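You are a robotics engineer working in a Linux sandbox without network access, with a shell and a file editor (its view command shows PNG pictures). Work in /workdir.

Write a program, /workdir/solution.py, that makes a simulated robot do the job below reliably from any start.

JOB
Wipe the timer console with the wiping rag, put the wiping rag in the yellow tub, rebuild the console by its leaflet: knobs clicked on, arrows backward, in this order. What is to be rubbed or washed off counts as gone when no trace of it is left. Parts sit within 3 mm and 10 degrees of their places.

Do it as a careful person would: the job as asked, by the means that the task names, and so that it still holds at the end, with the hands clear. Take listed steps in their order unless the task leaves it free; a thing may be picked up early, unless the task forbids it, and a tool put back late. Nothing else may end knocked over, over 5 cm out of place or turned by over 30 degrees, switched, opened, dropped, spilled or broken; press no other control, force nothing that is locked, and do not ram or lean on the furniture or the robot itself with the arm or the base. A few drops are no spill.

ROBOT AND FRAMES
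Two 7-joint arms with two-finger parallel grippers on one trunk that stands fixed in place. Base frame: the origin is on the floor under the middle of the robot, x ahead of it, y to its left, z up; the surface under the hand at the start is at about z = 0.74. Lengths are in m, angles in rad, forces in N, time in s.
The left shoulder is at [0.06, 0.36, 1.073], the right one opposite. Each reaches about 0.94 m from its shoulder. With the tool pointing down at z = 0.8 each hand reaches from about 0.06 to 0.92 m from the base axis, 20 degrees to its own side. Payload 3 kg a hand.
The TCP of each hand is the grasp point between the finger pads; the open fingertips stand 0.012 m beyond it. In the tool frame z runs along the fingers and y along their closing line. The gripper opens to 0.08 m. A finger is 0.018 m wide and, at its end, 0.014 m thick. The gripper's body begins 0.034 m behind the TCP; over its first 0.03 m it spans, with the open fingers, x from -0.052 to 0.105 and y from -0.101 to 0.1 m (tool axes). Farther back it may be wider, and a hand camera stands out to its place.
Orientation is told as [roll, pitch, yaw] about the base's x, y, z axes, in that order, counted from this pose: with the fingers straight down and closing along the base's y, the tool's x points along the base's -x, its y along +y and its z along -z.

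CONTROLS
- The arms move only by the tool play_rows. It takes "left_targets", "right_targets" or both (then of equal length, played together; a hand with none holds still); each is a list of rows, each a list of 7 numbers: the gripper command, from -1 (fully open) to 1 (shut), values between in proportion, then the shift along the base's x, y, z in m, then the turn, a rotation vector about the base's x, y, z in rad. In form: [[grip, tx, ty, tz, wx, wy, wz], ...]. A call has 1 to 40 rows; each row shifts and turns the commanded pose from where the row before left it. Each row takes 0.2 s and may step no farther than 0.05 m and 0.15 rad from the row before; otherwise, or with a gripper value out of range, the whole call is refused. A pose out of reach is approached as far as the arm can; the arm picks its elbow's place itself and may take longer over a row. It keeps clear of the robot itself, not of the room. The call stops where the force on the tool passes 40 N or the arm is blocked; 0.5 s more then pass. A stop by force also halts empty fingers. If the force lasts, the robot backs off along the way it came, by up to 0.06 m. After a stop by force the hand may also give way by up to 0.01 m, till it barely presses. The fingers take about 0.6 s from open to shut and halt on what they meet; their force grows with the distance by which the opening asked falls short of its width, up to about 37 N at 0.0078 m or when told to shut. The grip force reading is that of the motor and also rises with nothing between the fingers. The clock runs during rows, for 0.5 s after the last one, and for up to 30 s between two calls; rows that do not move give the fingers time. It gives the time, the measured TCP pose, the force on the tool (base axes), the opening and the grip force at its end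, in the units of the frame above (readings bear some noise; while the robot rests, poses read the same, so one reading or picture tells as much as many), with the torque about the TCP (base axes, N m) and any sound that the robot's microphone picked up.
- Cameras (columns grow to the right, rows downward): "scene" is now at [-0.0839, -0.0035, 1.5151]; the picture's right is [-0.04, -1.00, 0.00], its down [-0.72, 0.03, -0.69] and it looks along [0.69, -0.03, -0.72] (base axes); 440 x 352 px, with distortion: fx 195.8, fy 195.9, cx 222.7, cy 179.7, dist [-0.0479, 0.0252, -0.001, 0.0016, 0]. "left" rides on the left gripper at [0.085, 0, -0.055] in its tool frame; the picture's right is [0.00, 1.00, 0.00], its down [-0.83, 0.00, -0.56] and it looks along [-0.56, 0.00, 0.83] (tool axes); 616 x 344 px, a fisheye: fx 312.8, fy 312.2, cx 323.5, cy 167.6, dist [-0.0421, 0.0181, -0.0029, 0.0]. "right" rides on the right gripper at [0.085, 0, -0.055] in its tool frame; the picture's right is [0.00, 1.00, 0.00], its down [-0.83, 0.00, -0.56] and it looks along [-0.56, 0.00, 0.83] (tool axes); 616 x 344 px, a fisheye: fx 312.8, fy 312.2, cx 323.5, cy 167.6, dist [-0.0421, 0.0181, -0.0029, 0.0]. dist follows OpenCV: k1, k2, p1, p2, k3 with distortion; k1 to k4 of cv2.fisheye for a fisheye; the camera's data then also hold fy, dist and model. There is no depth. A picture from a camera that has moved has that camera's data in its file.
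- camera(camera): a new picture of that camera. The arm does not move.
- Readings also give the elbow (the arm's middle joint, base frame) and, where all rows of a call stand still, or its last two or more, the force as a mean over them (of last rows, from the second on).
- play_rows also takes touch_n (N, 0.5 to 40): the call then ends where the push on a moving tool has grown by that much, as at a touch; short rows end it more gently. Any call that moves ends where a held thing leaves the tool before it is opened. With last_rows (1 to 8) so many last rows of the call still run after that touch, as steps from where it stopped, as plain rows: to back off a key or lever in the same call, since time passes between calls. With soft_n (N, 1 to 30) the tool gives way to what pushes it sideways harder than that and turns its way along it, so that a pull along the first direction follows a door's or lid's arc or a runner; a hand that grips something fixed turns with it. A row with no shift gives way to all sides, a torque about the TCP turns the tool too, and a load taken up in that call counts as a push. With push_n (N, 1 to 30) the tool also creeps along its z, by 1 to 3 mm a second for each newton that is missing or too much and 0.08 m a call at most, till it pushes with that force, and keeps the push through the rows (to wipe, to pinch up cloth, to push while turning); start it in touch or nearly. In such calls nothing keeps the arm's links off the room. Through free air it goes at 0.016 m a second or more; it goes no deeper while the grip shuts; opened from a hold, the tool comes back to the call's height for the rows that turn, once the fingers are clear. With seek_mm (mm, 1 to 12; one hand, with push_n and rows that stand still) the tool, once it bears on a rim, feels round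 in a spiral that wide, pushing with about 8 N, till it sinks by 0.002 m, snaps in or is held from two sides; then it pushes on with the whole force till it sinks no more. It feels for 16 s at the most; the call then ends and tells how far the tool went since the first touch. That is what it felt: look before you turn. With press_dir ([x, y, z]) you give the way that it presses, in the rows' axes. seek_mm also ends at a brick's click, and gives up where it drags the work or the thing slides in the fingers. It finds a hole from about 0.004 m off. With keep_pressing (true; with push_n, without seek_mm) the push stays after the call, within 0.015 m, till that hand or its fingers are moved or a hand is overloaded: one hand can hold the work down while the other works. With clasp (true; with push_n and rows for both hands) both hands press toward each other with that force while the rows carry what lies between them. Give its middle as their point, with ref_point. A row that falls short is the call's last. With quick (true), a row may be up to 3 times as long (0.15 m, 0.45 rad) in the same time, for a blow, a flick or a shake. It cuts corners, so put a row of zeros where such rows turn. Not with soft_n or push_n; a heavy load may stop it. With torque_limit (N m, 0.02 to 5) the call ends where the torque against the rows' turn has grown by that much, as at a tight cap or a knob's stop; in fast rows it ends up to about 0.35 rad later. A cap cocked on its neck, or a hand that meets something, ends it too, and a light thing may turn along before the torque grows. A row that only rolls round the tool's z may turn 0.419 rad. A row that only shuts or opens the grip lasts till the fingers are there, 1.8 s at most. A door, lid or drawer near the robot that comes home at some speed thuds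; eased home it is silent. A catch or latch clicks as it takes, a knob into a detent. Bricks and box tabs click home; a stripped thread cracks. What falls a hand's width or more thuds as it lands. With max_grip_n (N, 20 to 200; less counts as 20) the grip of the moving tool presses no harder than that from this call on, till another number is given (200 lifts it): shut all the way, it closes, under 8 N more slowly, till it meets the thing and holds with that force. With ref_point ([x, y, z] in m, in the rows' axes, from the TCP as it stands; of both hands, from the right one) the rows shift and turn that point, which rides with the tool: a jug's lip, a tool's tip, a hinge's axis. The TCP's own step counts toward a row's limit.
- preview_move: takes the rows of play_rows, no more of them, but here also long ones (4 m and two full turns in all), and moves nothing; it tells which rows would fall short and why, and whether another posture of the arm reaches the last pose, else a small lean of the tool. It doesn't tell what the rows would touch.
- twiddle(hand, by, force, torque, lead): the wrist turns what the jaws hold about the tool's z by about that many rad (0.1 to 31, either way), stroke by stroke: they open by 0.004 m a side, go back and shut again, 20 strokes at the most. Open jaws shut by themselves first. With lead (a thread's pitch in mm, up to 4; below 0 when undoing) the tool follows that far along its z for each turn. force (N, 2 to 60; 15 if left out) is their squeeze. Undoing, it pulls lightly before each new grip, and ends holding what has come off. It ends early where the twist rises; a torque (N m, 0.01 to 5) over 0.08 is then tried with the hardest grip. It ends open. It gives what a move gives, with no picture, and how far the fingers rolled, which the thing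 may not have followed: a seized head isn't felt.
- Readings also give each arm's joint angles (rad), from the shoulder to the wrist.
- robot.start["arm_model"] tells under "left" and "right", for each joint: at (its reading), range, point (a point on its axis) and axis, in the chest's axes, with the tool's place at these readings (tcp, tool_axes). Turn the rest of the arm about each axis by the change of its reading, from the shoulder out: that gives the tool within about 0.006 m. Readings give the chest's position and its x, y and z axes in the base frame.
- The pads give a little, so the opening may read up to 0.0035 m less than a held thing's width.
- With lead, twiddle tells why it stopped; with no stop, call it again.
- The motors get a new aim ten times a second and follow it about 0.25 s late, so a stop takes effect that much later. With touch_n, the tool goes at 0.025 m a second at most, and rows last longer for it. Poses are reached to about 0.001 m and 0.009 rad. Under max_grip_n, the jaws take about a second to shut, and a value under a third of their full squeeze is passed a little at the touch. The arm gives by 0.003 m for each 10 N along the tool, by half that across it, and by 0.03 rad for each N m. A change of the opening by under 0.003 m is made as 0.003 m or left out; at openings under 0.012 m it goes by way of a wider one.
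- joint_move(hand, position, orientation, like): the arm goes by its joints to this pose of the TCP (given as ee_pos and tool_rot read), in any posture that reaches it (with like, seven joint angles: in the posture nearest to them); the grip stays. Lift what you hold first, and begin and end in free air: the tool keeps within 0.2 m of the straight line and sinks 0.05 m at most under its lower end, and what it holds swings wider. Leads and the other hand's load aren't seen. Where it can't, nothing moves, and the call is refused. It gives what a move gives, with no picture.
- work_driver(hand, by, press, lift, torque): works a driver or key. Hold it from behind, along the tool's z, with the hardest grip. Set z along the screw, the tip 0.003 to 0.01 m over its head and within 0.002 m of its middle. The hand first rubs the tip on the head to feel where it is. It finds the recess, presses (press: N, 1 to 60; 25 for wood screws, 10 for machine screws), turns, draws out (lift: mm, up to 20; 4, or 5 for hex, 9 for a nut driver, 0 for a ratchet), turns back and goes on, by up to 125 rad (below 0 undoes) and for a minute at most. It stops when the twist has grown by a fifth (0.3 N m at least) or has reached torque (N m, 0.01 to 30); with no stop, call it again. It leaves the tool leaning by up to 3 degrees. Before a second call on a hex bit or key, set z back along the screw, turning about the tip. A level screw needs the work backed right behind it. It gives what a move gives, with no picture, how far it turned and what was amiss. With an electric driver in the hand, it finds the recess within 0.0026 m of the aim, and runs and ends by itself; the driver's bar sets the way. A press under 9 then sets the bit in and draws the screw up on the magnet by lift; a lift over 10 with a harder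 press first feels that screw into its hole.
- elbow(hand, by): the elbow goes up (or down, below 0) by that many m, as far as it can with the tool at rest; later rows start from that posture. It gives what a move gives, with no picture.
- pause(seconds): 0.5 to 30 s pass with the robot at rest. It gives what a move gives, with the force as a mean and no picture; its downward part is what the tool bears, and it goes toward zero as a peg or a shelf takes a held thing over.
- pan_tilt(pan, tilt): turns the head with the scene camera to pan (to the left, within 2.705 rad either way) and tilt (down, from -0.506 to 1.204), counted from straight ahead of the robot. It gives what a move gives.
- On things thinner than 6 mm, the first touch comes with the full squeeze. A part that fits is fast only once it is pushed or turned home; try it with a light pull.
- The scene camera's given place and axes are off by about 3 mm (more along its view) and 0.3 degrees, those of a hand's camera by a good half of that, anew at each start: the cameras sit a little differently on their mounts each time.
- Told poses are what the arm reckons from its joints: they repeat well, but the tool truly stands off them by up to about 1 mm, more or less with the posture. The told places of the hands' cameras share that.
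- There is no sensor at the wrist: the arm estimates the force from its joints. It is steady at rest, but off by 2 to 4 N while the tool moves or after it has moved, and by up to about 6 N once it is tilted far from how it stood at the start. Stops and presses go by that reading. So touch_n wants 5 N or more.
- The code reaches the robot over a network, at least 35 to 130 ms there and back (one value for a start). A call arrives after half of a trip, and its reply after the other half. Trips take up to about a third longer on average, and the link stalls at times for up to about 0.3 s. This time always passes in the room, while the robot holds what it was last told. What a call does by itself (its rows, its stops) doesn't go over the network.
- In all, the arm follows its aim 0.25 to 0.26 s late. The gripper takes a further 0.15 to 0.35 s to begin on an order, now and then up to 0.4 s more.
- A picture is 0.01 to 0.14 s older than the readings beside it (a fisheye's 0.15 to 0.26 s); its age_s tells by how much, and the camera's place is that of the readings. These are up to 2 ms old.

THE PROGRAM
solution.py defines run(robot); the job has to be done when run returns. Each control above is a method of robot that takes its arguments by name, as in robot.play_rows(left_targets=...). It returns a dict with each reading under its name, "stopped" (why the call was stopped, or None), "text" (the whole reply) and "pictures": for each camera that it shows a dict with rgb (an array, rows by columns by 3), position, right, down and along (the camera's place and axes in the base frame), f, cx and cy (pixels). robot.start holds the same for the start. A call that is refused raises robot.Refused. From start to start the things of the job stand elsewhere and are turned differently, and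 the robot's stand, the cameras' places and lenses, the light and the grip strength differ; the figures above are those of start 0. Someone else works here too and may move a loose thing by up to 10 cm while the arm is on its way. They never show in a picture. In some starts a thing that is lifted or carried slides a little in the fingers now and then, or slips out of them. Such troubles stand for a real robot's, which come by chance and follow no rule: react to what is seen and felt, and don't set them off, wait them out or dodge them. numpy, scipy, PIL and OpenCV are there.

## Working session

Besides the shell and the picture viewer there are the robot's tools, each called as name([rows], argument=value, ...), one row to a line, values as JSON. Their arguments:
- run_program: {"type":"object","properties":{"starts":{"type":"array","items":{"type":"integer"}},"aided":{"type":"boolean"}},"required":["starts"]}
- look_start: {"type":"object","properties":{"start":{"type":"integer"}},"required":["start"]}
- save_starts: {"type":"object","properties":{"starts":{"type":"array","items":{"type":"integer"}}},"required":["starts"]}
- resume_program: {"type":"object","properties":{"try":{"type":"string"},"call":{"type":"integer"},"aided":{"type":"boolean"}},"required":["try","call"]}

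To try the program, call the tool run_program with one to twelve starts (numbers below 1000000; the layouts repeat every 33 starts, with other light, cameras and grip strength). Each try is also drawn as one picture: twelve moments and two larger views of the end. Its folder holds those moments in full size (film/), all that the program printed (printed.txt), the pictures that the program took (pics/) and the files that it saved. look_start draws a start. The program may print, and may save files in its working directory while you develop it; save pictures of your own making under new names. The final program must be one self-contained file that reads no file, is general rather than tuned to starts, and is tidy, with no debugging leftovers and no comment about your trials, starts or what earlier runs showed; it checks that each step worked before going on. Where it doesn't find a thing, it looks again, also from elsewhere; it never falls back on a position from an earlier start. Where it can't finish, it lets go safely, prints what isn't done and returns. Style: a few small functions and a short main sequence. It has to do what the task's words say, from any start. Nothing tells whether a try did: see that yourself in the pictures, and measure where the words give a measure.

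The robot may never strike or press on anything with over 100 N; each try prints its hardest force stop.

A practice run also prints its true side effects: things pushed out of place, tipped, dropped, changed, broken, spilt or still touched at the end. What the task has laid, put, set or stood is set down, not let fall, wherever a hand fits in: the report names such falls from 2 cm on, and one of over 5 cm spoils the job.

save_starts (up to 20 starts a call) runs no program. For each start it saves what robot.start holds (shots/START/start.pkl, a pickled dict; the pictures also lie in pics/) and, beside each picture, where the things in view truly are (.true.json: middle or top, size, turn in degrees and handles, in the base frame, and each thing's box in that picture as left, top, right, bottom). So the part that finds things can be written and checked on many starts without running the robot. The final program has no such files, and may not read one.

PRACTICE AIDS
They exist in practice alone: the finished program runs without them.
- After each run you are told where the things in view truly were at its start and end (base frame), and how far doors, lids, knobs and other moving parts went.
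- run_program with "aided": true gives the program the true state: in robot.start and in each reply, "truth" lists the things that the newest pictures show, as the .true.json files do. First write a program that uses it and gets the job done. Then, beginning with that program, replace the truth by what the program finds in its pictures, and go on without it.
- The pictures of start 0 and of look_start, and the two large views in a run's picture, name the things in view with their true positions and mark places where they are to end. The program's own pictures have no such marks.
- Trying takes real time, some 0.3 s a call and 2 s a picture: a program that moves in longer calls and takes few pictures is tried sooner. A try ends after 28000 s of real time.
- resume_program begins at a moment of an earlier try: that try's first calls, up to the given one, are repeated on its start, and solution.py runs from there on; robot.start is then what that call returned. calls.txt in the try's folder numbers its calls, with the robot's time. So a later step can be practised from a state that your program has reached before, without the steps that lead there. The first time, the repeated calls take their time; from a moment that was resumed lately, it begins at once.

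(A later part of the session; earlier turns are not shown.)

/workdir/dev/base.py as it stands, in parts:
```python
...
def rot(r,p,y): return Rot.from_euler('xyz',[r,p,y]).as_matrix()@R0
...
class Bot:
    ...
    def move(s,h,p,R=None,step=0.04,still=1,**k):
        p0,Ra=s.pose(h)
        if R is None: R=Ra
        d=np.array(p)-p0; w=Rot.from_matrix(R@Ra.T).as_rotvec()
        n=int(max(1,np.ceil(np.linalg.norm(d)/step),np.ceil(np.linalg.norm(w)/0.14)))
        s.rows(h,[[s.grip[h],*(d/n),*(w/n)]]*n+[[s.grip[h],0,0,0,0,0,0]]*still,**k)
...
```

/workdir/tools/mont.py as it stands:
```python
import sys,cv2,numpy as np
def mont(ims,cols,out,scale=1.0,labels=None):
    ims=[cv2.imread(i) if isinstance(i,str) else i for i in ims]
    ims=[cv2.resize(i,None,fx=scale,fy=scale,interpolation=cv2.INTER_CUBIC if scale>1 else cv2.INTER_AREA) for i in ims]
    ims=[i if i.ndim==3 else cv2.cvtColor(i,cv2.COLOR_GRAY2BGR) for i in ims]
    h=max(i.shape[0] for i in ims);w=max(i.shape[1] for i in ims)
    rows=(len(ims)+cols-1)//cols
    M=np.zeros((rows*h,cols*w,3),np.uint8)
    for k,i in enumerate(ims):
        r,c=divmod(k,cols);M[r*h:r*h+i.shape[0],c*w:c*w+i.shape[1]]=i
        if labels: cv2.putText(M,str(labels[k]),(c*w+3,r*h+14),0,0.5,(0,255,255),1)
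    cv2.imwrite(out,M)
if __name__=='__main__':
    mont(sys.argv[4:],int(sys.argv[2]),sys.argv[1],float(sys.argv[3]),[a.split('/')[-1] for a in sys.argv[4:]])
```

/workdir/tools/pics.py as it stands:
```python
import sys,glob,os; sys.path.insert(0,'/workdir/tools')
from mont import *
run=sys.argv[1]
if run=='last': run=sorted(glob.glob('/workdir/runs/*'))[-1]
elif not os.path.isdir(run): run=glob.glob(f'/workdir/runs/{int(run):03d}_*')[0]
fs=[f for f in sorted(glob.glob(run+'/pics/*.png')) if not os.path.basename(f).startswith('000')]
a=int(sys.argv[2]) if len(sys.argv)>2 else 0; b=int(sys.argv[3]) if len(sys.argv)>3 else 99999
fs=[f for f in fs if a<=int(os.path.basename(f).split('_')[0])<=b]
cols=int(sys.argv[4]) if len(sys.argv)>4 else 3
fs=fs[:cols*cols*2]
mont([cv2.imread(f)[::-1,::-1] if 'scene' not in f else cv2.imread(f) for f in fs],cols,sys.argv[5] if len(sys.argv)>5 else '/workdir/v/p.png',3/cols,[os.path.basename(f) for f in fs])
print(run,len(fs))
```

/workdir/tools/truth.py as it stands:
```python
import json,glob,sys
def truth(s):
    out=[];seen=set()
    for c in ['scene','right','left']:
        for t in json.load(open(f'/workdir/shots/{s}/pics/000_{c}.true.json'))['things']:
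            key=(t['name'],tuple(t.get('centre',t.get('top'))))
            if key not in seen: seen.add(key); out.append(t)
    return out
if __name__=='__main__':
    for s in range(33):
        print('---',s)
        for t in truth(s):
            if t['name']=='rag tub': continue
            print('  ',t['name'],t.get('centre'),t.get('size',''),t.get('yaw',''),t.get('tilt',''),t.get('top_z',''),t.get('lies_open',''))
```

View /workdir/v/p.png

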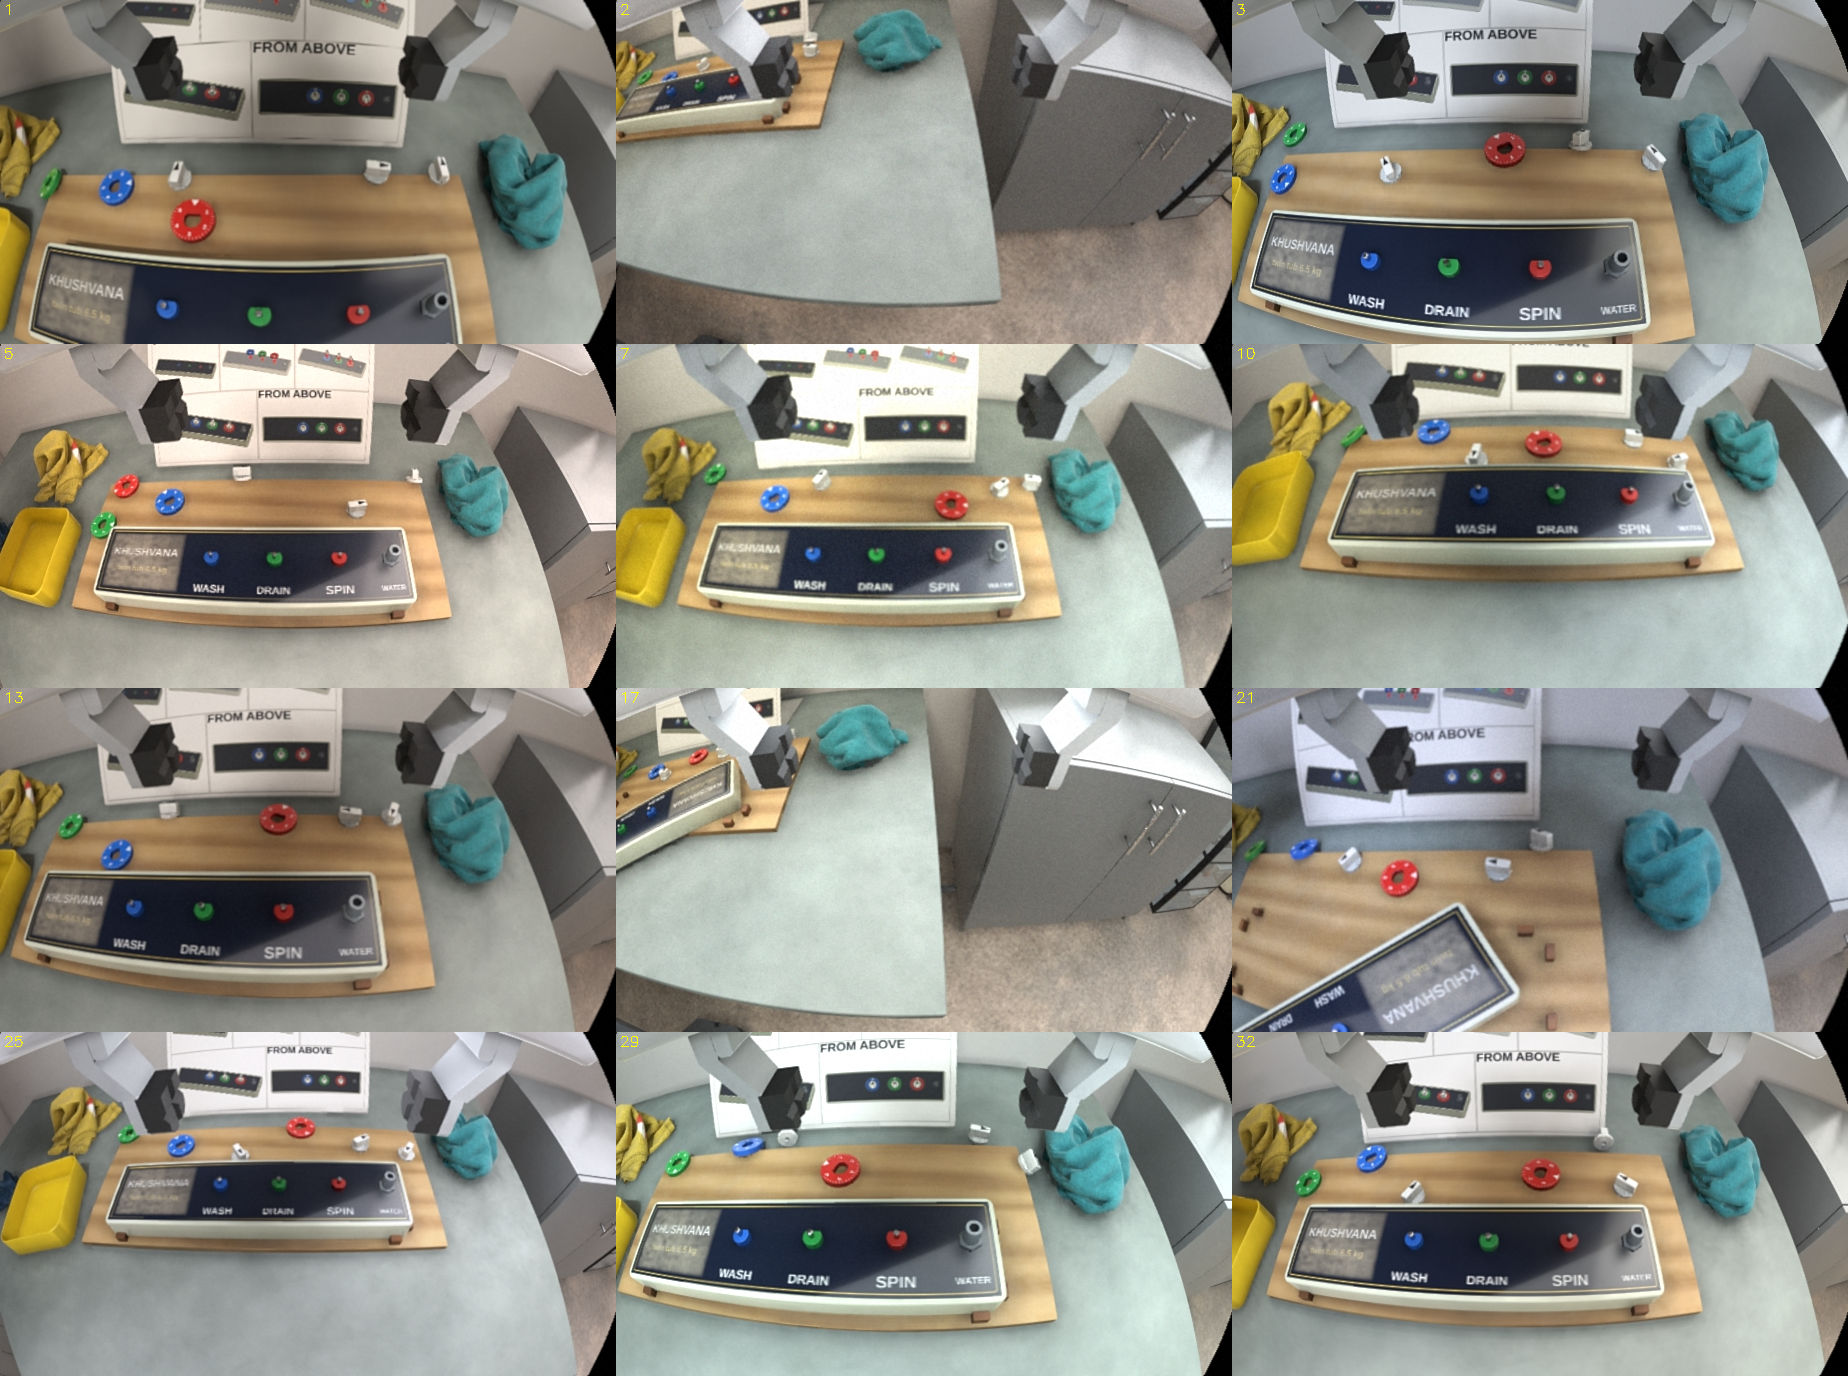

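```bash
cd /workdir; grep -l -i preview runs/*/calls.txt dev/*.py; grep -i -h "preview\|fall short\|falls short" runs/*/printed.txt | head -10; python3 tools/pics.py 8 0 999 3; python3 - <<'E'
import sys; sys.path.insert(0,'/workdir/tools')
from truth import truth
for s in range(33):
    T=truth(s); g=lambda n:([t for t in T if t['name']==n] or [None])[0]
    b=g('console parts board'); l=g('console leaflet'); r=g('wiping rag'); u=g('yellow tub')
    f=lambda t:None if t is None else (round(t['centre'][0]-b['centre'][0],3),round(t['centre'][1]-b['centre'][1],3),t.get('yaw',t.get('top_z')))
    print(s,b['centre'],b['yaw'],'leaf',f(l),'rag',f(r),'tub',f(u))
E
```

```text
/workdir/runs/008_start0 17
0 [0.645, -0.3, 0.753] -90.0 leaf (0.281, 0.005, -92.0) rag (-0.025, 0.622, 0.806) tub (-0.046, 0.433, -97.0)
1 [0.645, -0.2, 0.753] -90.0 leaf (0.284, -0.017, -92.0) rag (-0.025, 0.622, 0.806) tub (-0.044, 0.411, -94.0)Traceback (most recent call last):
  File "<stdin>", line 7, in <module>
TypeError: 'NoneType' object is not subscriptable
```

View /workdir/v/p.png

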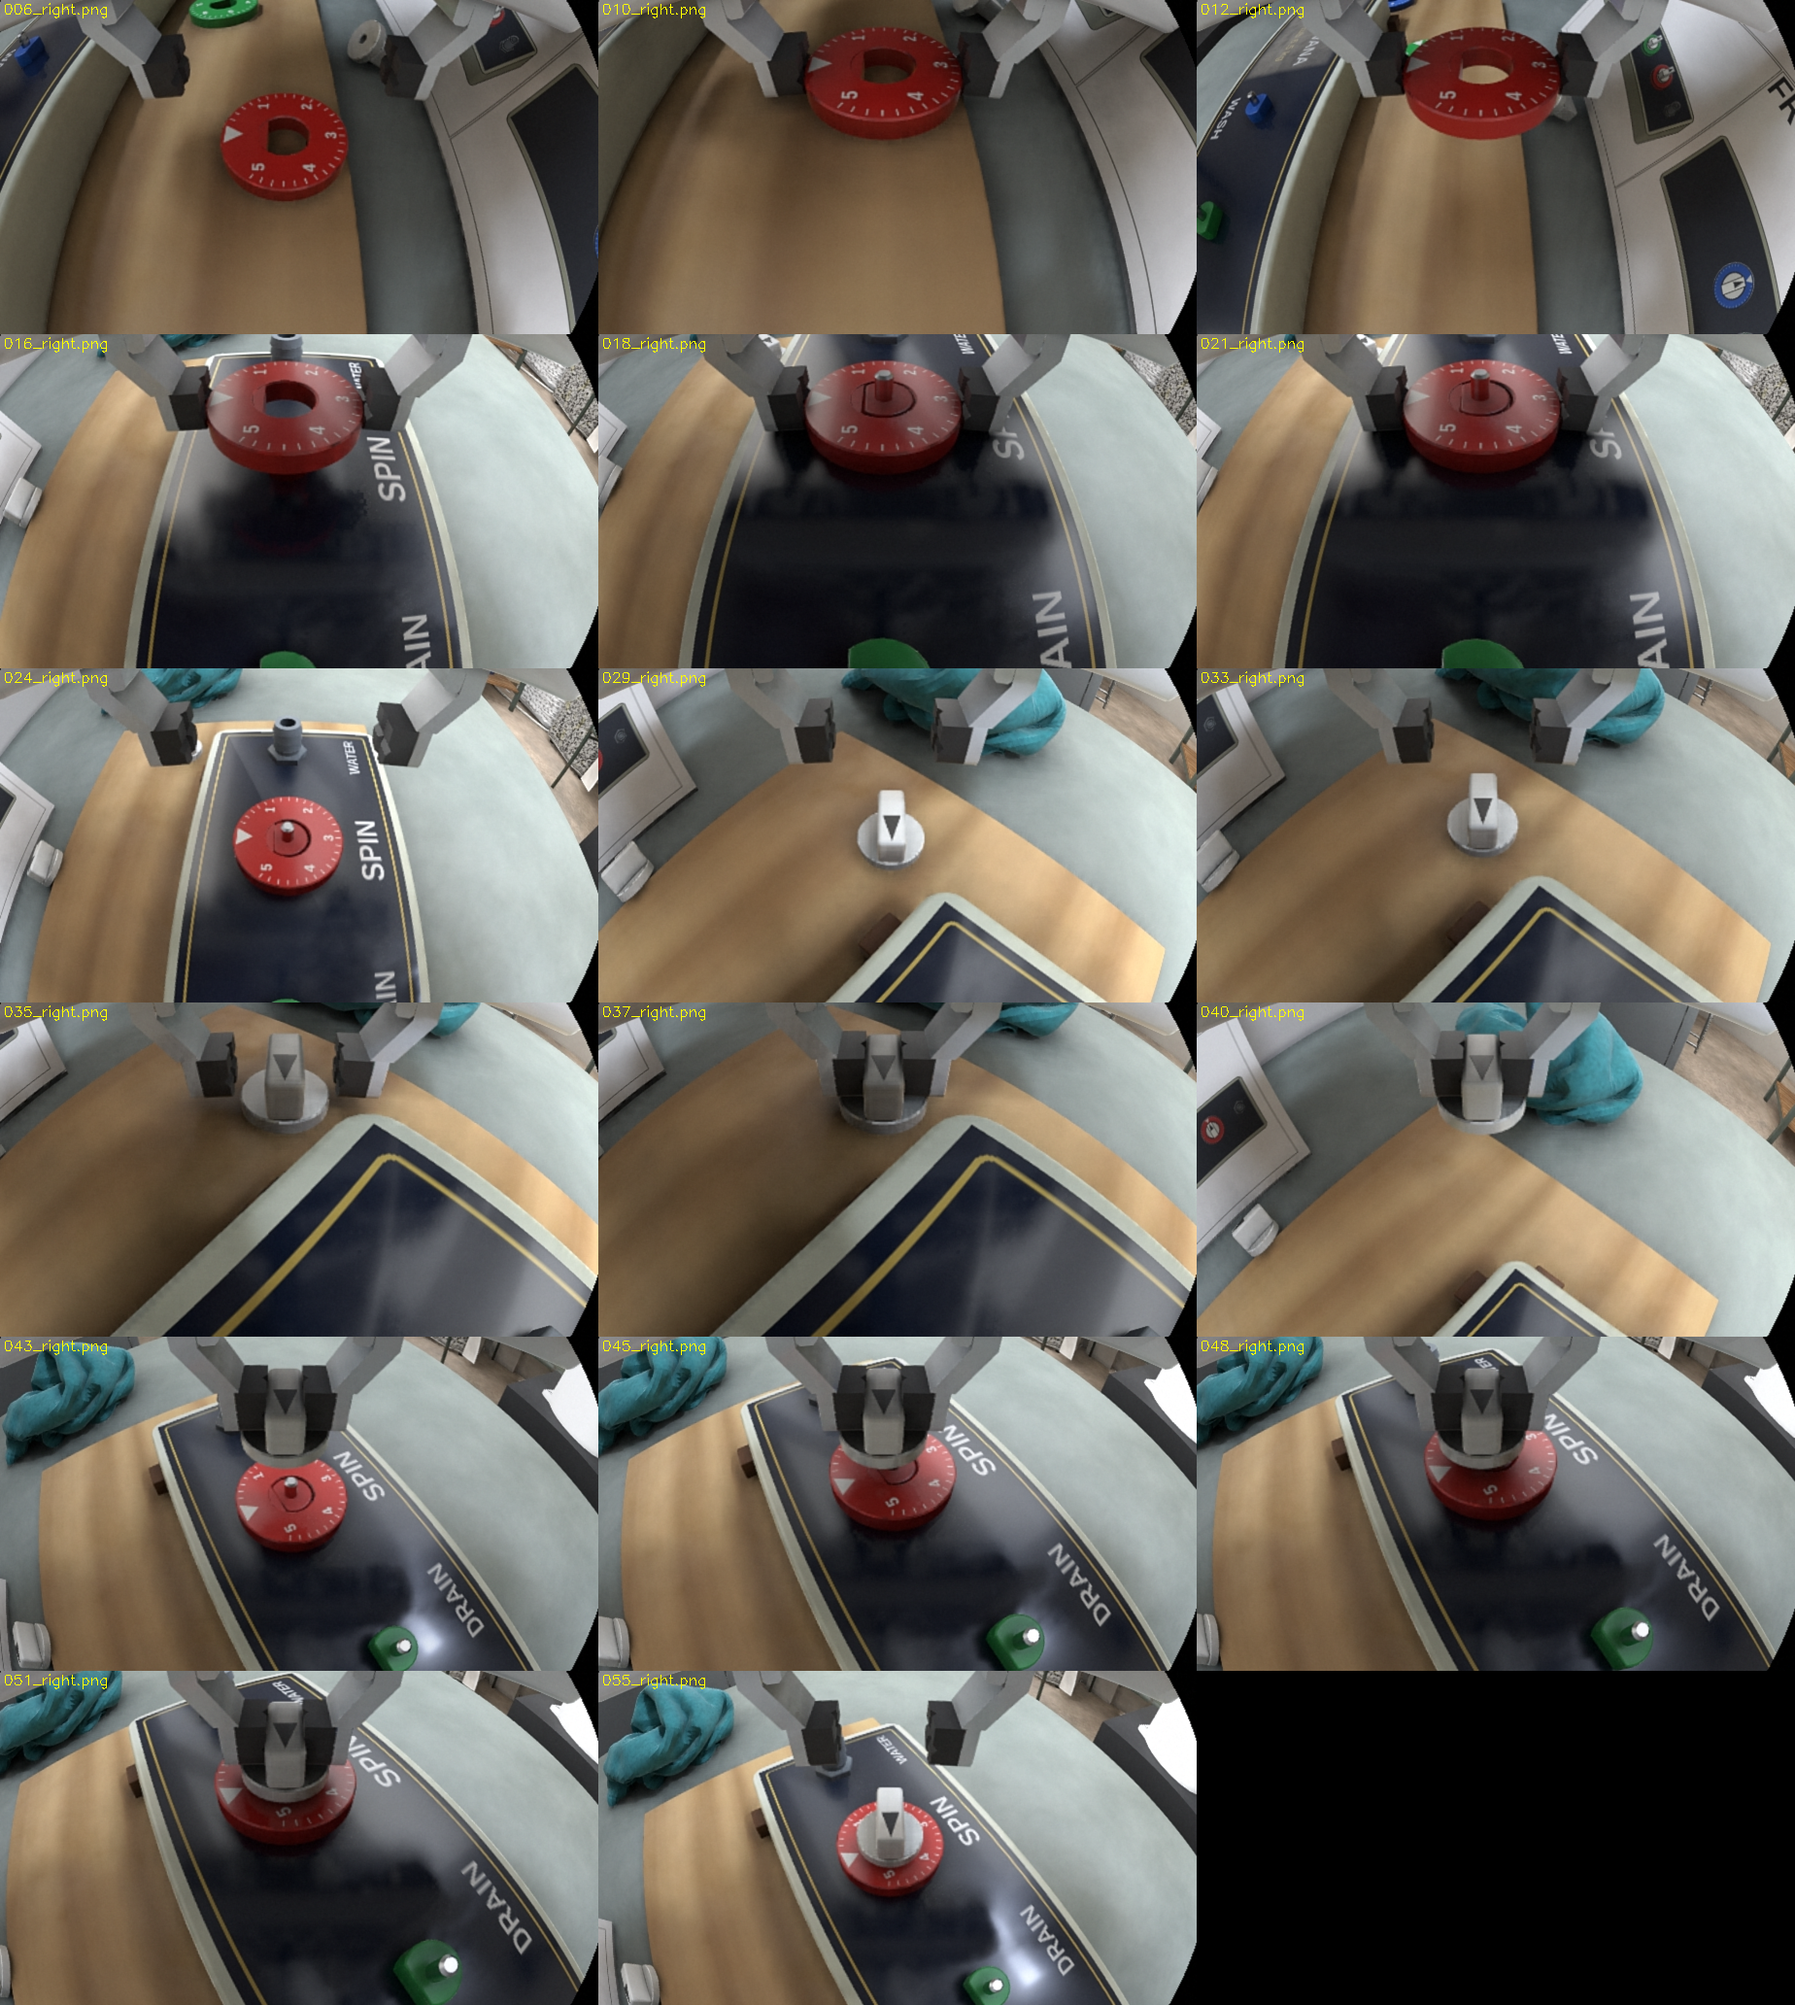

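```bash
cd /workdir; cat > dev/e6.py <<'E'

def run(robot):
    B=Bot(robot); B.show=lambda *a:None
    out={'views':[],'truth':robot.start.get('truth')}
    def look(h):
        r=robot.camera(camera=h); out['views'].append((h,r['pictures'][h],r.get('truth')))
    R=rot(0,0.25,0)
    for h,p in [('left',(0.48,0.35,1.12)),('left',(0.68,0.22,1.12))]:
        B.move(h,p,R,step=0.048); look(h)
    B.move('left',(0.40,0.60,1.08),rot(0,0,0),step=0.048)
    for h,p in [('right',(0.48,-0.2,1.12)),('right',(0.67,-0.15,1.12)),('right',(0.69,-0.45,1.12))]:
        B.move(h,p,R,step=0.048); look(h); print(B.last['right_ee_pos'],B.last['stopped'])
    pickle.dump(out,open('survey.pkl','wb'))
    for rows in ([[-1,0.0,0,-0.2,0,0,0]],[[-1,0.4,0,-0.2,0,0,0]],[[-1,0.0,0,-0.2,0,0,-2.8]],[[-1,0.0,0,-0.2,0,0,3.4]]):
        r=robot.preview_move(right_targets=rows); print({k:v for k,v in r.items() if k not in('pictures','truth')})
E
cat dev/base.py dev/e6.py > solution.py
```

```text
(no output)
```

run_program(starts=[33], aided=true)

```text
start 33: the program ran to its end; ended at 15 s after 15 calls; force stops 0; side effects: none; picture: runs/011_start33/film.png
truly, at the start (base frame, m): wiping rag middle [0.62, 0.322, 0.756], its own corners [[0.69, 0.297, 0.742], [0.693, 0.375, 0.755], [0.551, 0.344, 0.741], [0.644, 0.331, 0.76]], 23% lying open; timer console middle [0.59, -0.3, 0.785], turned -90.0 degrees; rag tub top [0.599, 0.133, 0.744], turned -97.0 degrees; blue dial middle [0.639, -0.019, 0.756], turned 10.0 degrees; green dial middle [0.701, -0.161, 0.756], turned 26.0 degrees; red dial middle [0.747, -0.299, 0.756], turned 89.0 degrees; timer knob middle [0.808, -0.209, 0.751], turned -178.0 degrees; timer knob middle [0.786, -0.428, 0.758], turned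 9.0 degrees; timer knob middle [0.686, -0.55, 0.763], turned 41.0 degrees; yellow tub middle [0.599, 0.133, 0.767], turned -97.0 degrees; yellow t-shirt middle [0.826, 0.156, 0.775], its own corners (two of the hem, then the upper outer ends) [[0.922, 0.17, 0.742], [0.835, 0.19, 0.742], [0.75, 0.223, 0.741], [0.865, 0.069, 0.741]], the middle of its top edge [0.74, 0.106, 0.749], 22% lying open; console parts board middle [0.645, -0.3, 0.753], turned -90.0 degrees
truly, at the end (base frame, m): wiping rag middle [0.62, 0.322, 0.756], its own corners [[0.69, 0.297, 0.742], [0.693, 0.375, 0.755], [0.551, 0.344, 0.741], [0.644, 0.331, 0.76]], 23% lying open; timer console middle [0.59, -0.3, 0.785], turned -90.0 degrees; rag tub top [0.599, 0.133, 0.744], turned -97.0 degrees; blue dial middle [0.639, -0.019, 0.756], turned 10.0 degrees; green dial middle [0.701, -0.161, 0.756], turned 26.0 degrees; red dial middle [0.747, -0.299, 0.756], turned 89.0 degrees; timer knob middle [0.808, -0.209, 0.751], turned -178.0 degrees; timer knob middle [0.786, -0.428, 0.758], turned 9.0 degrees; timer knob middle [0.686, -0.55, 0.763], turned 41.0 degrees; door middle [0.151, 0.772, 0.999], turned to 0.0 degrees (shut 0.0, open 100.0); console parts board middle [0.645, -0.3, 0.753], turned -90.0 degrees; console leaflet middle [0.926, -0.295, 0.873], turned -92.0 degrees; teal t-shirt middle [0.739, -0.708, 0.769], its own corners (two of the hem, then the upper outer ends) [[0.793, -0.692, 0.741], [0.781, -0.755, 0.741], [0.747, -0.808, 0.742], [0.694, -0.692, 0.741]], the middle of its top edge [0.744, -0.762, 0.767], 21% lying open
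truly, parts that move: door turns from 0 (shut) to 100 (open) degrees: 0 at the start, 0 to 0 on the way, 0 at the end
[0.4798, -0.2001, 1.1203] None
[0.6699, -0.1503, 1.1187] None
[0.6907, -0.4498, 1.1206] None
{'stopped': None, 'text': 'every row is in reach', 'every row is in reach': ''}
{'stopped': None, 'text': 'right hand would fall short: row 1 (row 1: the arm is stretched; short by 0.358 m and 0.0 rad; no clear posture reaches the last pose from here)', 'right hand would fall short': 'row 1 (row 1: the arm is stretched; short by 0.358 m and 0.0 rad; no clear posture reaches the last pose from here)'}
{'stopped': None, 'text': 'every row is in reach', 'every row is in reach': ''}
{'stopped': None, 'text': 'every row is in reach', 'every row is in reach': ''}
```

```bash
cd /workdir; python3 tools/pics.py last 0 999 3; grep -h -o '"name": "door"[^}]*' shots/*/pics/*.true.json | sort | uniq -c | head -40
```

```text
/workdir/runs/011_start33 5
```

View /workdir/v/p.png

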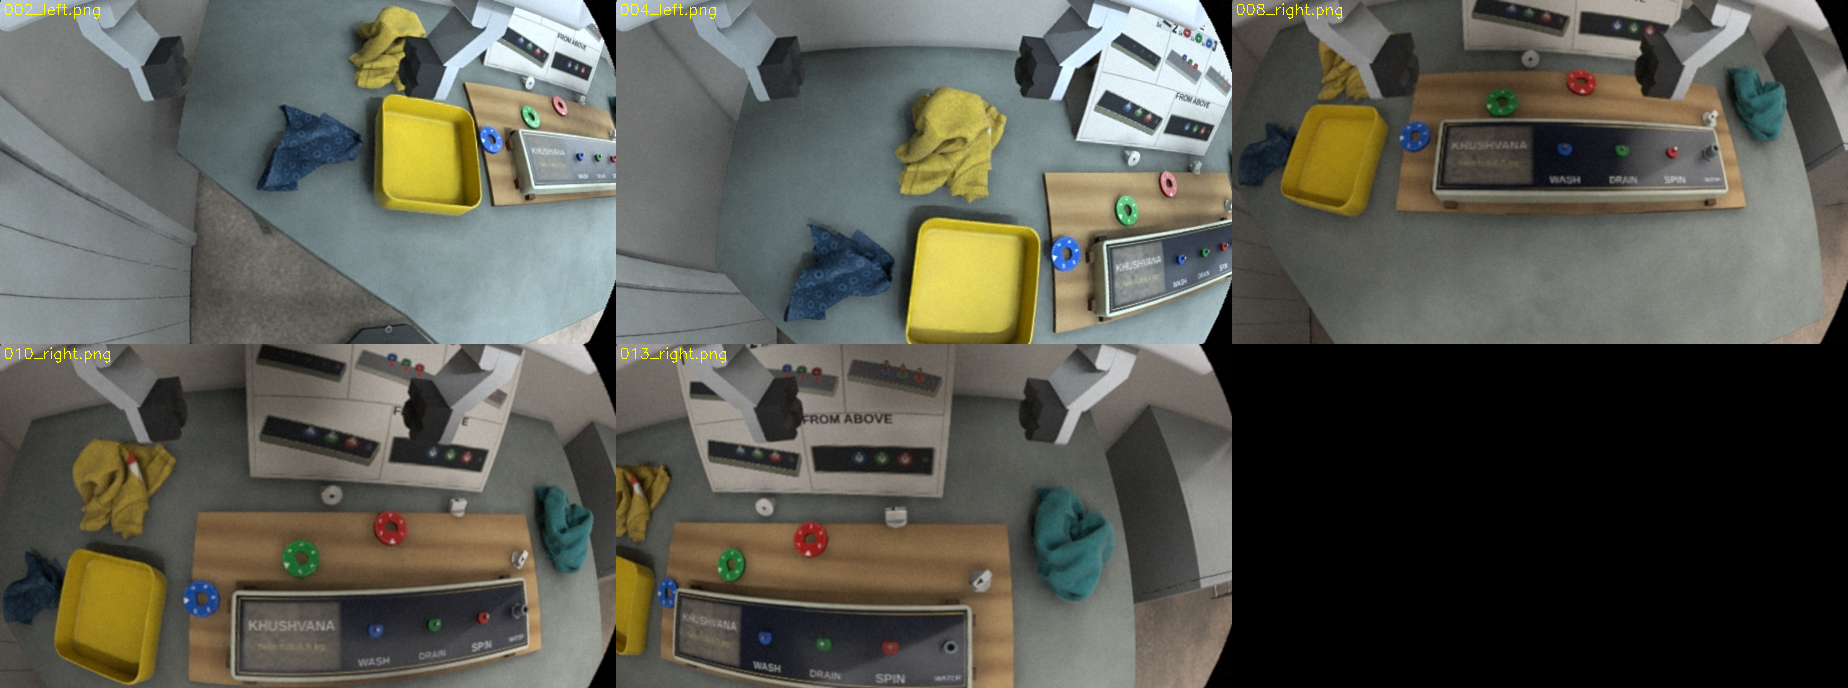

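View /workdir/runs/011_start33/film.png

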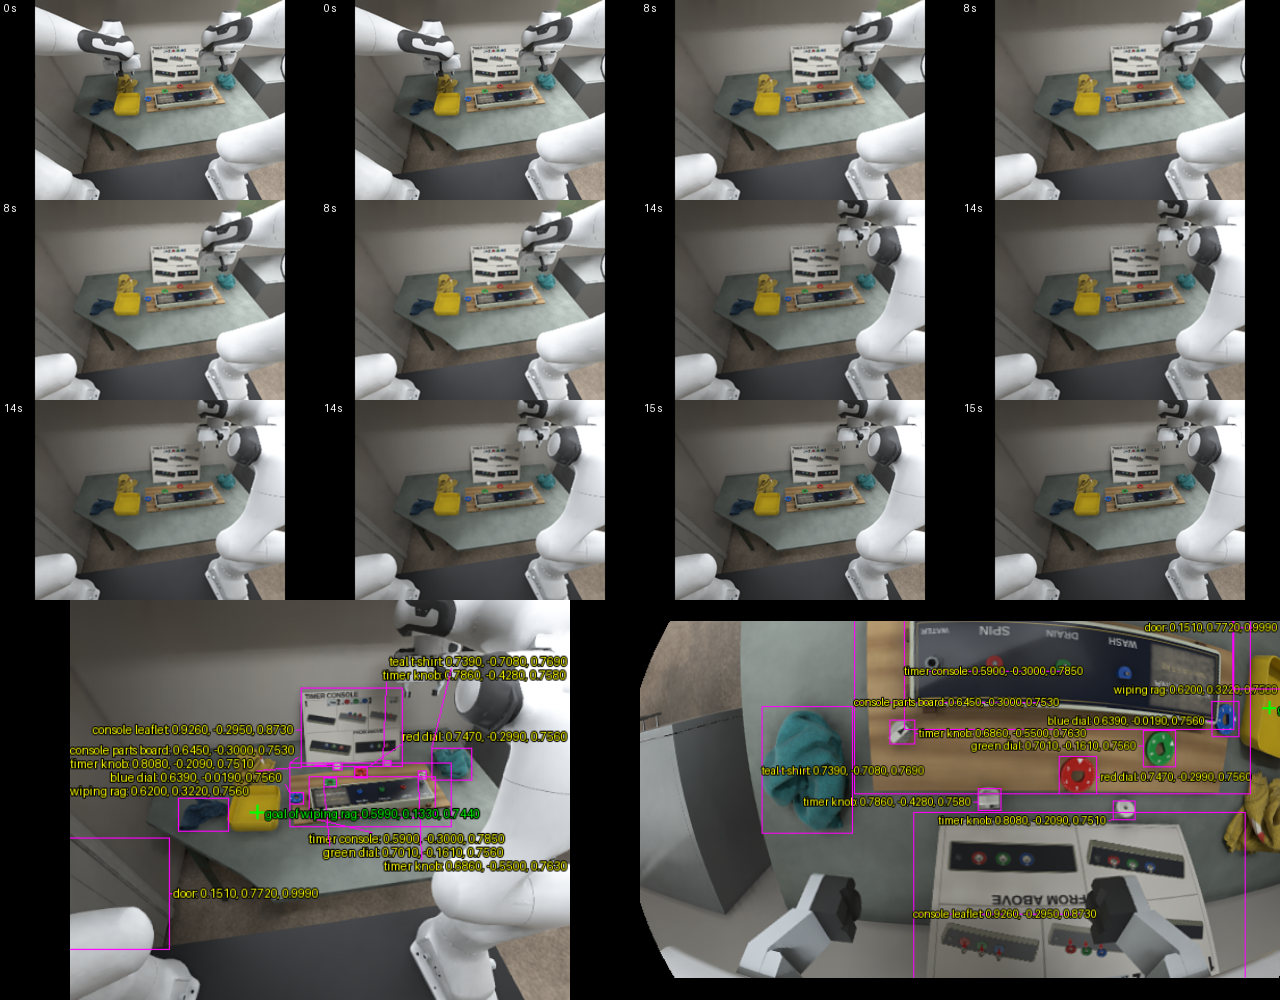

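```bash
mkdir -p /workdir/src; cd /workdir; cat > src/10_base.py <<'E'
"""Wipe the timer console, put the rag in the tub, then fit the three dials and the three knobs.

Poses are 4 x 4 matrices in the base frame. The frame of a part or of the console has z up
and y toward its back, which is where the arrows have to point.
"""
import itertools

import cv2
import numpy as np
from scipy.spatial.transform import Rotation

TABLE, BOARD, FACE = 0.740, 0.752, 0.792        # heights of the table, the board, the console's face
BOSSES = {"red": (0.125, 0.006), "green": (0.040, 0.006), "blue": (-0.045, 0.006)}
NOZZLE = (0.198, 0.006)
OPEN_END = (-0.214, -0.088, 0.045)              # the console's flat, dusty end: x from, x to, half width
DOWN = np.diag([-1.0, 1.0, -1.0])               # the tool's axes with the fingers straight down
UP = np.array([0.0, 0.0, 1.0])
RANDOM = np.random.default_rng(0)


class Failed(Exception):
    """A step that cannot be finished."""


# ---------------------------------------------------------------- geometry

def pose(position, axes=np.eye(3)):
    """Poses from positions and axes, of any leading shape."""
    position = np.asarray(position, float)
    out = np.zeros(np.broadcast_shapes(position.shape[:-1], axes.shape[:-2]) + (4, 4))
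    out[..., :3, :3], out[..., :3, 3], out[..., 3, 3] = axes, position, 1
    return out


def turn(vector):
    vector = np.asarray(vector, float)
    return Rotation.from_rotvec(vector.reshape(-1, 3)).as_matrix().reshape(vector.shape + (3,))


def yawed(angle):
    return turn(np.multiply.outer(angle, UP))


def raised(poses, by):
    return pose(poses[..., :3, 3] + np.multiply.outer(by, UP), poses[..., :3, :3])


def place(poses, points):
    """Points given in the frames of poses, in the frame that the poses are given in."""
    return np.asarray(points) @ np.swapaxes(poses[..., :3, :3], -1, -2) + poses[..., None, :3, 3]


def angle(a, b):
    return np.arccos(np.clip(np.sum(a * b, -1), -1, 1))


def wrap(a):
    return (a + np.pi) % (2 * np.pi) - np.pi


def lattice(*axes):
    return np.array(list(itertools.product(*axes)))


def circle(radius, count=48):
    a = np.linspace(0, 2 * np.pi, count, endpoint=False)
    return radius * np.stack([np.cos(a), np.sin(a)], 1)


def rectangle(x, y):
    return np.array([[x, -y], [x, y], [-x, y], [-x, -y]])


def at_height(points, z):
    points = np.asarray(points, float)
    return np.concatenate([points, np.broadcast_to(z, points.shape[:-1])[..., None]], -1)


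E
cat > src/60_arm.py <<'E'
# ---------------------------------------------------------------- arms

def hand_points(opening):
    """Points on the fingers and on the rest of the hand, in the tool's frame."""
    fingers = [(x, side * (opening / 2 + y), z) for side in (-1, 1) for x in (-0.009, 0, 0.009)
               for y, z in ((0, 0.012), (0.007, 0.012), (0.014, 0.012), (0.014, 0), (0.02, -0.015), (0.027, -0.03))]
    return np.array(fingers), np.concatenate([
        lattice(np.linspace(-0.024, 0.024, 4), np.linspace(-0.102, 0.102, 13), [-0.034]),
        lattice((-0.03, 0.03), np.linspace(-0.102, 0.102, 7), (-0.06, -0.11)),
        lattice((-0.052, -0.038), (-0.016, 0, 0.016), (-0.044, -0.08)),
        lattice((0.076, 0.094, 0.112), (-0.015, 0, 0.015), (-0.047, -0.08)),
        at_height(circle(0.093, 12), -0.12), at_height(circle(0.11, 12), -0.2)])


def tool_axes(yaw, pitch=0.0, roll=0.0):
    """Tool axes: pitch leans the tool about its closing line, the camera going up; roll tilts that line."""
    angles = np.stack(np.broadcast_arrays(yaw, roll, pitch), -1).astype(float)
    return Rotation.from_euler("ZXY", angles.reshape(-1, 3)).as_matrix().reshape(angles.shape + (3,)) @ DOWN


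class Arm:
    def __init__(self, robot, name):
        self.robot, self.name, self.side = robot, name, 1 if name == "left" else -1
        self.shoulder = np.array([0.06, 0.36 * self.side, 1.073])
        self.rest = pose([0.33, 0.48 * self.side, 1.1], DOWN)
        self.reading, self.opening = robot.start, 0.08
        self.load = np.zeros((0, 3))            # points of what the hand carries, in the tool's frame

    @property
    def pose(self):
        axes = Rotation.from_euler("xyz", self.reading[self.name + "_tool_rot"]).as_matrix() @ DOWN
        return pose(self.reading[self.name + "_ee_pos"], axes)

    @property
    def width(self):
        return self.reading[self.name + "_grip_width"]

    def split(self, poses):
        """The tool's lean as a rotation vector, its yaw within the wrist's range, and the wrist's turn."""
        axis = np.cross(poses[..., :3, 2], UP)
        lean = axis / np.sinc(angle(poses[..., :3, 2], -UP) / np.pi)[..., None]
        level = turn(-lean) @ poses[..., :3, :3] @ DOWN
        out = poses[..., :3, 3] - 0.2 * poses[..., :3, 2] - self.shoulder
        middle = np.arctan2(out[..., 1], out[..., 0]) - self.side * np.pi / 4
        wrist = wrap(np.arctan2(level[..., 1, 0], level[..., 0, 0]) - middle)
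        return lean, middle + wrist, wrist

    def strain(self, poses):
        """Zero for easy poses, rising toward the limits of the arm, infinite beyond them."""
        z = poses[..., :3, 2]
        out = poses[..., :3, 3] - 0.207 * z - self.shoulder
        along = np.sum(out * z, -1)
        stretch = np.hypot(along, np.sqrt(np.sum(out ** 2, -1) - along ** 2) - 0.088)
        near = np.maximum.reduce([(stretch - 0.68) / 0.035, (0.38 - stretch) / 0.08,
                                  (np.abs(self.split(poses)[2]) - 2.3) / 0.4, 0 * stretch])
        return np.where(near < 1, near ** 2, np.inf)

    def line(self, start, goal, step=0.045):
        """Poses from start to goal, one for each row, turning the way that the wrist allows."""
        (lean0, yaw0, _), (lean1, yaw1, _) = self.split(start), self.split(goal)
        shift = goal[:3, 3] - start[:3, 3]
        count = np.ceil(max(np.linalg.norm(shift) / step, (abs(yaw1 - yaw0) + np.linalg.norm(lean1 - lean0)) / 0.14))
        t = np.arange(1, count + 1) / max(count, 1)
        axes = turn(lean0 + np.outer(t, lean1 - lean0)) @ yawed(yaw0 + t * (yaw1 - yaw0)) @ DOWN
        return list(pose(start[:3, 3] + np.outer(t, shift), axes))

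    def rows(self, path):
        path = [self.pose, *path]
        return [[1 - self.opening / 0.04, *(b[:3, 3] - a[:3, 3]).tolist(),
                 *Rotation.from_matrix(b[:3, :3] @ a[:3, :3].T).as_rotvec().tolist()] for a, b in zip(path, path[1:])]

    def follow(self, path, **options):
        """Play a path of poses. Gives the reason why it stopped, or None."""
        rows = self.rows(path)
        for first in range(0, len(rows), 40):
            self.reading = self.robot.play_rows(**{self.name + "_targets": rows[first:first + 40]}, **options)
            if self.reading["stopped"]:
                return self.reading["stopped"]
        return None

    def glide(self, goal, step=0.045, **options):
        return self.follow(self.line(self.pose, goal, step) + [goal], **options)

    def stay(self, rows, **options):
        return self.follow([self.pose] * rows, **options)

    def jaws(self, opening):
        self.opening = opening
        self.stay(3)

    def route(self, goal, heights):
        """Up, across and down to goal, as low as the height map allows."""
        start = self.pose
        points = np.concatenate([*hand_points(self.opening), self.load])
        across = np.array([start] + self.line(start, goal, 0.01))
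        level = (across[:, 2, 3] + heights.lift(across, points, floor=BOARD + 0.02)).max() + 0.015
        corners = [start, *(raised(end, max(0.0, level - end[2, 3])) for end in (start, goal)), goal]
        return [p for a, b in zip(corners, corners[1:]) for p in self.line(a, b)] + [goal]


E
cat > src/40_heights.py <<'E'
# ---------------------------------------------------------------- the table as a height map

class Heights:
    """The height of whatever stands on the table, in cells of 2 mm."""
    CELL, CORNER, SHAPE = 0.002, np.array([0.2, -0.95]), (450, 850)
    XY = CORNER + CELL * np.moveaxis(np.indices(SHAPE), 0, -1)

    def __init__(self, z=TABLE):
        self.z = np.full(self.SHAPE, z, np.float32)

    @classmethod
    def cells(cls, points):
        index = np.rint((np.asarray(points)[..., :2] - cls.CORNER) / cls.CELL).astype(int)
        return np.clip(index[..., 0], 0, cls.SHAPE[0] - 1), np.clip(index[..., 1], 0, cls.SHAPE[1] - 1)

    @classmethod
    def footprint(cls, points):
        hull = cv2.convexHull(np.stack(cls.cells(points)[::-1], -1).astype(np.int32))
        return cv2.fillConvexPoly(np.zeros(cls.SHAPE, np.uint8), hull, 1) > 0

    def add(self, where, z):
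        self.z = np.where(where, np.maximum(self.z, z), self.z).astype(np.float32)

    def add_block(self, points):
        self.add(self.footprint(points), points[:, 2].max())

    def at(self, points):
        return self.z[self.cells(points)]

    def lift(self, poses, points, floor=TABLE):
        """How far each pose has to rise for its points to be clear; below zero where there is room."""
        placed = place(poses, points)
        return (np.maximum(self.at(placed), floor) - placed[..., 2]).max(-1)


E
cat > dev/e7.py <<'E'

import pickle
def run(robot):
    arms={h:Arm(robot,h) for h in ('left','right')}
    out=[]; T={}
    def note(tr):
        for t in tr or []:
            if 'centre' in t: T[(t['name'],tuple(np.round(np.array(t['centre'][:2])*25))) if 'knob' in t['name'] else (t['name'],)]=t
    note(robot.start['truth'])
    def look(a,tag):
        r=robot.camera(camera=a.name); note(r.get('truth'))
        out.append(dict(hand=a.name,pic=r['pictures'][a.name],truth=r.get('truth'),tool=a.pose,opening=a.width,tag=tag))
    H=Heights()
    def go(a,g):
        o=arms['left' if a.name=='right' else 'right']
        s=a.follow(a.route(g,H))
        e=np.linalg.norm(a.pose[:3,3]-g[:3,3]); ea=Rotation.from_matrix(a.pose[:3,:3]@g[:3,:3].T).magnitude()
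        if s or e>0.002 or ea>0.02: print('off',a.name,s,round(e,4),round(ea,3),a.strain(g))
    L,R=arms['left'],arms['right']
    for a,p in [(L,(0.50,0.32)),(L,(0.68,0.2)),(L,None),(R,(0.48,-0.2)),(R,(0.67,-0.15)),(R,(0.69,-0.45))]:
        if p is None: go(a,a.rest); continue
        go(a,pose([*p,1.12],tool_axes(0,0.25))); look(a,'survey')
    for t in T.values():
        if t['name'] in('timer console','yellow tub','console parts board'):
            F=pose([*t['centre'][:2],t['foot_top_z'][1]],yawed(np.radians(t['yaw']))); H.add_block(place(F,at_height(rectangle(t['size'][0]/2,t['size'][1]/2),0)))
        if 'shirt' in t['name']: H.add(np.linalg.norm(H.XY-t['centre'][:2],axis=-1)<0.1,t['top_z'])
        if 'leaflet' in t['name']:
            F=pose([*t['centre'][:2],0],yawed(np.radians(t['yaw']))); q=(H.XY-t['centre'][:2])@F[:2,:2]
            H.add((abs(q[...,0])<0.22)&(abs(q[...,1])<0.11),0.875+q[...,1]/np.tan(np.radians(36)))
    ax=tool_axes(*np.radians(lattice(range(0,360,15),range(-30,36,10),range(-30,31,10))).T)
    along=np.array([-0.56,0,0.83]); cam=np.array([0.085,0,-0.055]); last=R
    parts=sorted([t for t in T.values() if 'dial' in t['name'] or 'knob' in t['name']],key=lambda t:t['centre'][1])
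    for t in parts:
        for dist,wv in ((0.17,1.0),(0.14,0.15)):
            if wv<1 and 'knob' not in t['name']: continue
            P=pose(np.array(t['centre'])-ax@(cam+dist*along),ax)
            lift=H.lift(P,np.concatenate(hand_points(0.08)))
            base=wv*angle(ax@along,-UP)+0.5*angle(ax[:,:,2],-UP)+np.where(lift>-0.02,np.inf,0)
            cs=[(base+0.2*a.strain(P)+0.1*abs(a.split(P)[1]-a.split(a.pose)[1])+(0.15 if a is not last else 0),a) for a in (L,R)]
            c,a=min(cs,key=lambda c:c[0].min())
            if not np.isfinite(c.min()): print('no view',t['name']); continue
            if a is not last: go(last,last.rest); last=a
            go(a,P[c.argmin()]); look(a,(t['name'],t['centre']))
    pickle.dump(dict(views=out,truth=list(T.values())),open('views.pkl','wb'))
E
cat src/10_base.py src/40_heights.py src/60_arm.py dev/e7.py > solution.py; python3 -c "
import solution as s, numpy as np
print(s.tool_axes(0,0.25)); 
class R: start={'right_tool_rot':[0,0.25,0],'right_ee_pos':[0.5,-0.3,1.0],'right_grip_width':0.08}
a=s.Arm(R,'right'); print(a.pose); g=s.pose([0.7,-0.1,0.8],s.tool_axes(3.0,0.3,0.2)); p=a.route(g,s.Heights()); print(len(p),np.abs(p[-2]-g).max(),a.strain(g)); print(np.round(a.rows(p),3)[[0,5,-2,-1]])
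"
```

```text
[[-0.96891242  0.         -0.24740396]
 [ 0.          1.          0.        ]
 [ 0.24740396  0.         -0.96891242]]
[[-0.96891242  0.         -0.24740396  0.5       ]
 [ 0.          1.          0.         -0.3       ]
 [ 0.24740396  0.         -0.96891242  1.        ]
 [ 0.          0.          0.          1.        ]]
28 3.0531133177191805e-16 0.0
[[-1.     0.008  0.008 -0.007  0.019 -0.02   0.114]
 [-1.     0.008  0.008 -0.007  0.007 -0.014  0.116]
 [-1.     0.     0.    -0.012  0.     0.     0.   ]
 [-1.     0.     0.     0.    -0.     0.     0.   ]]
```

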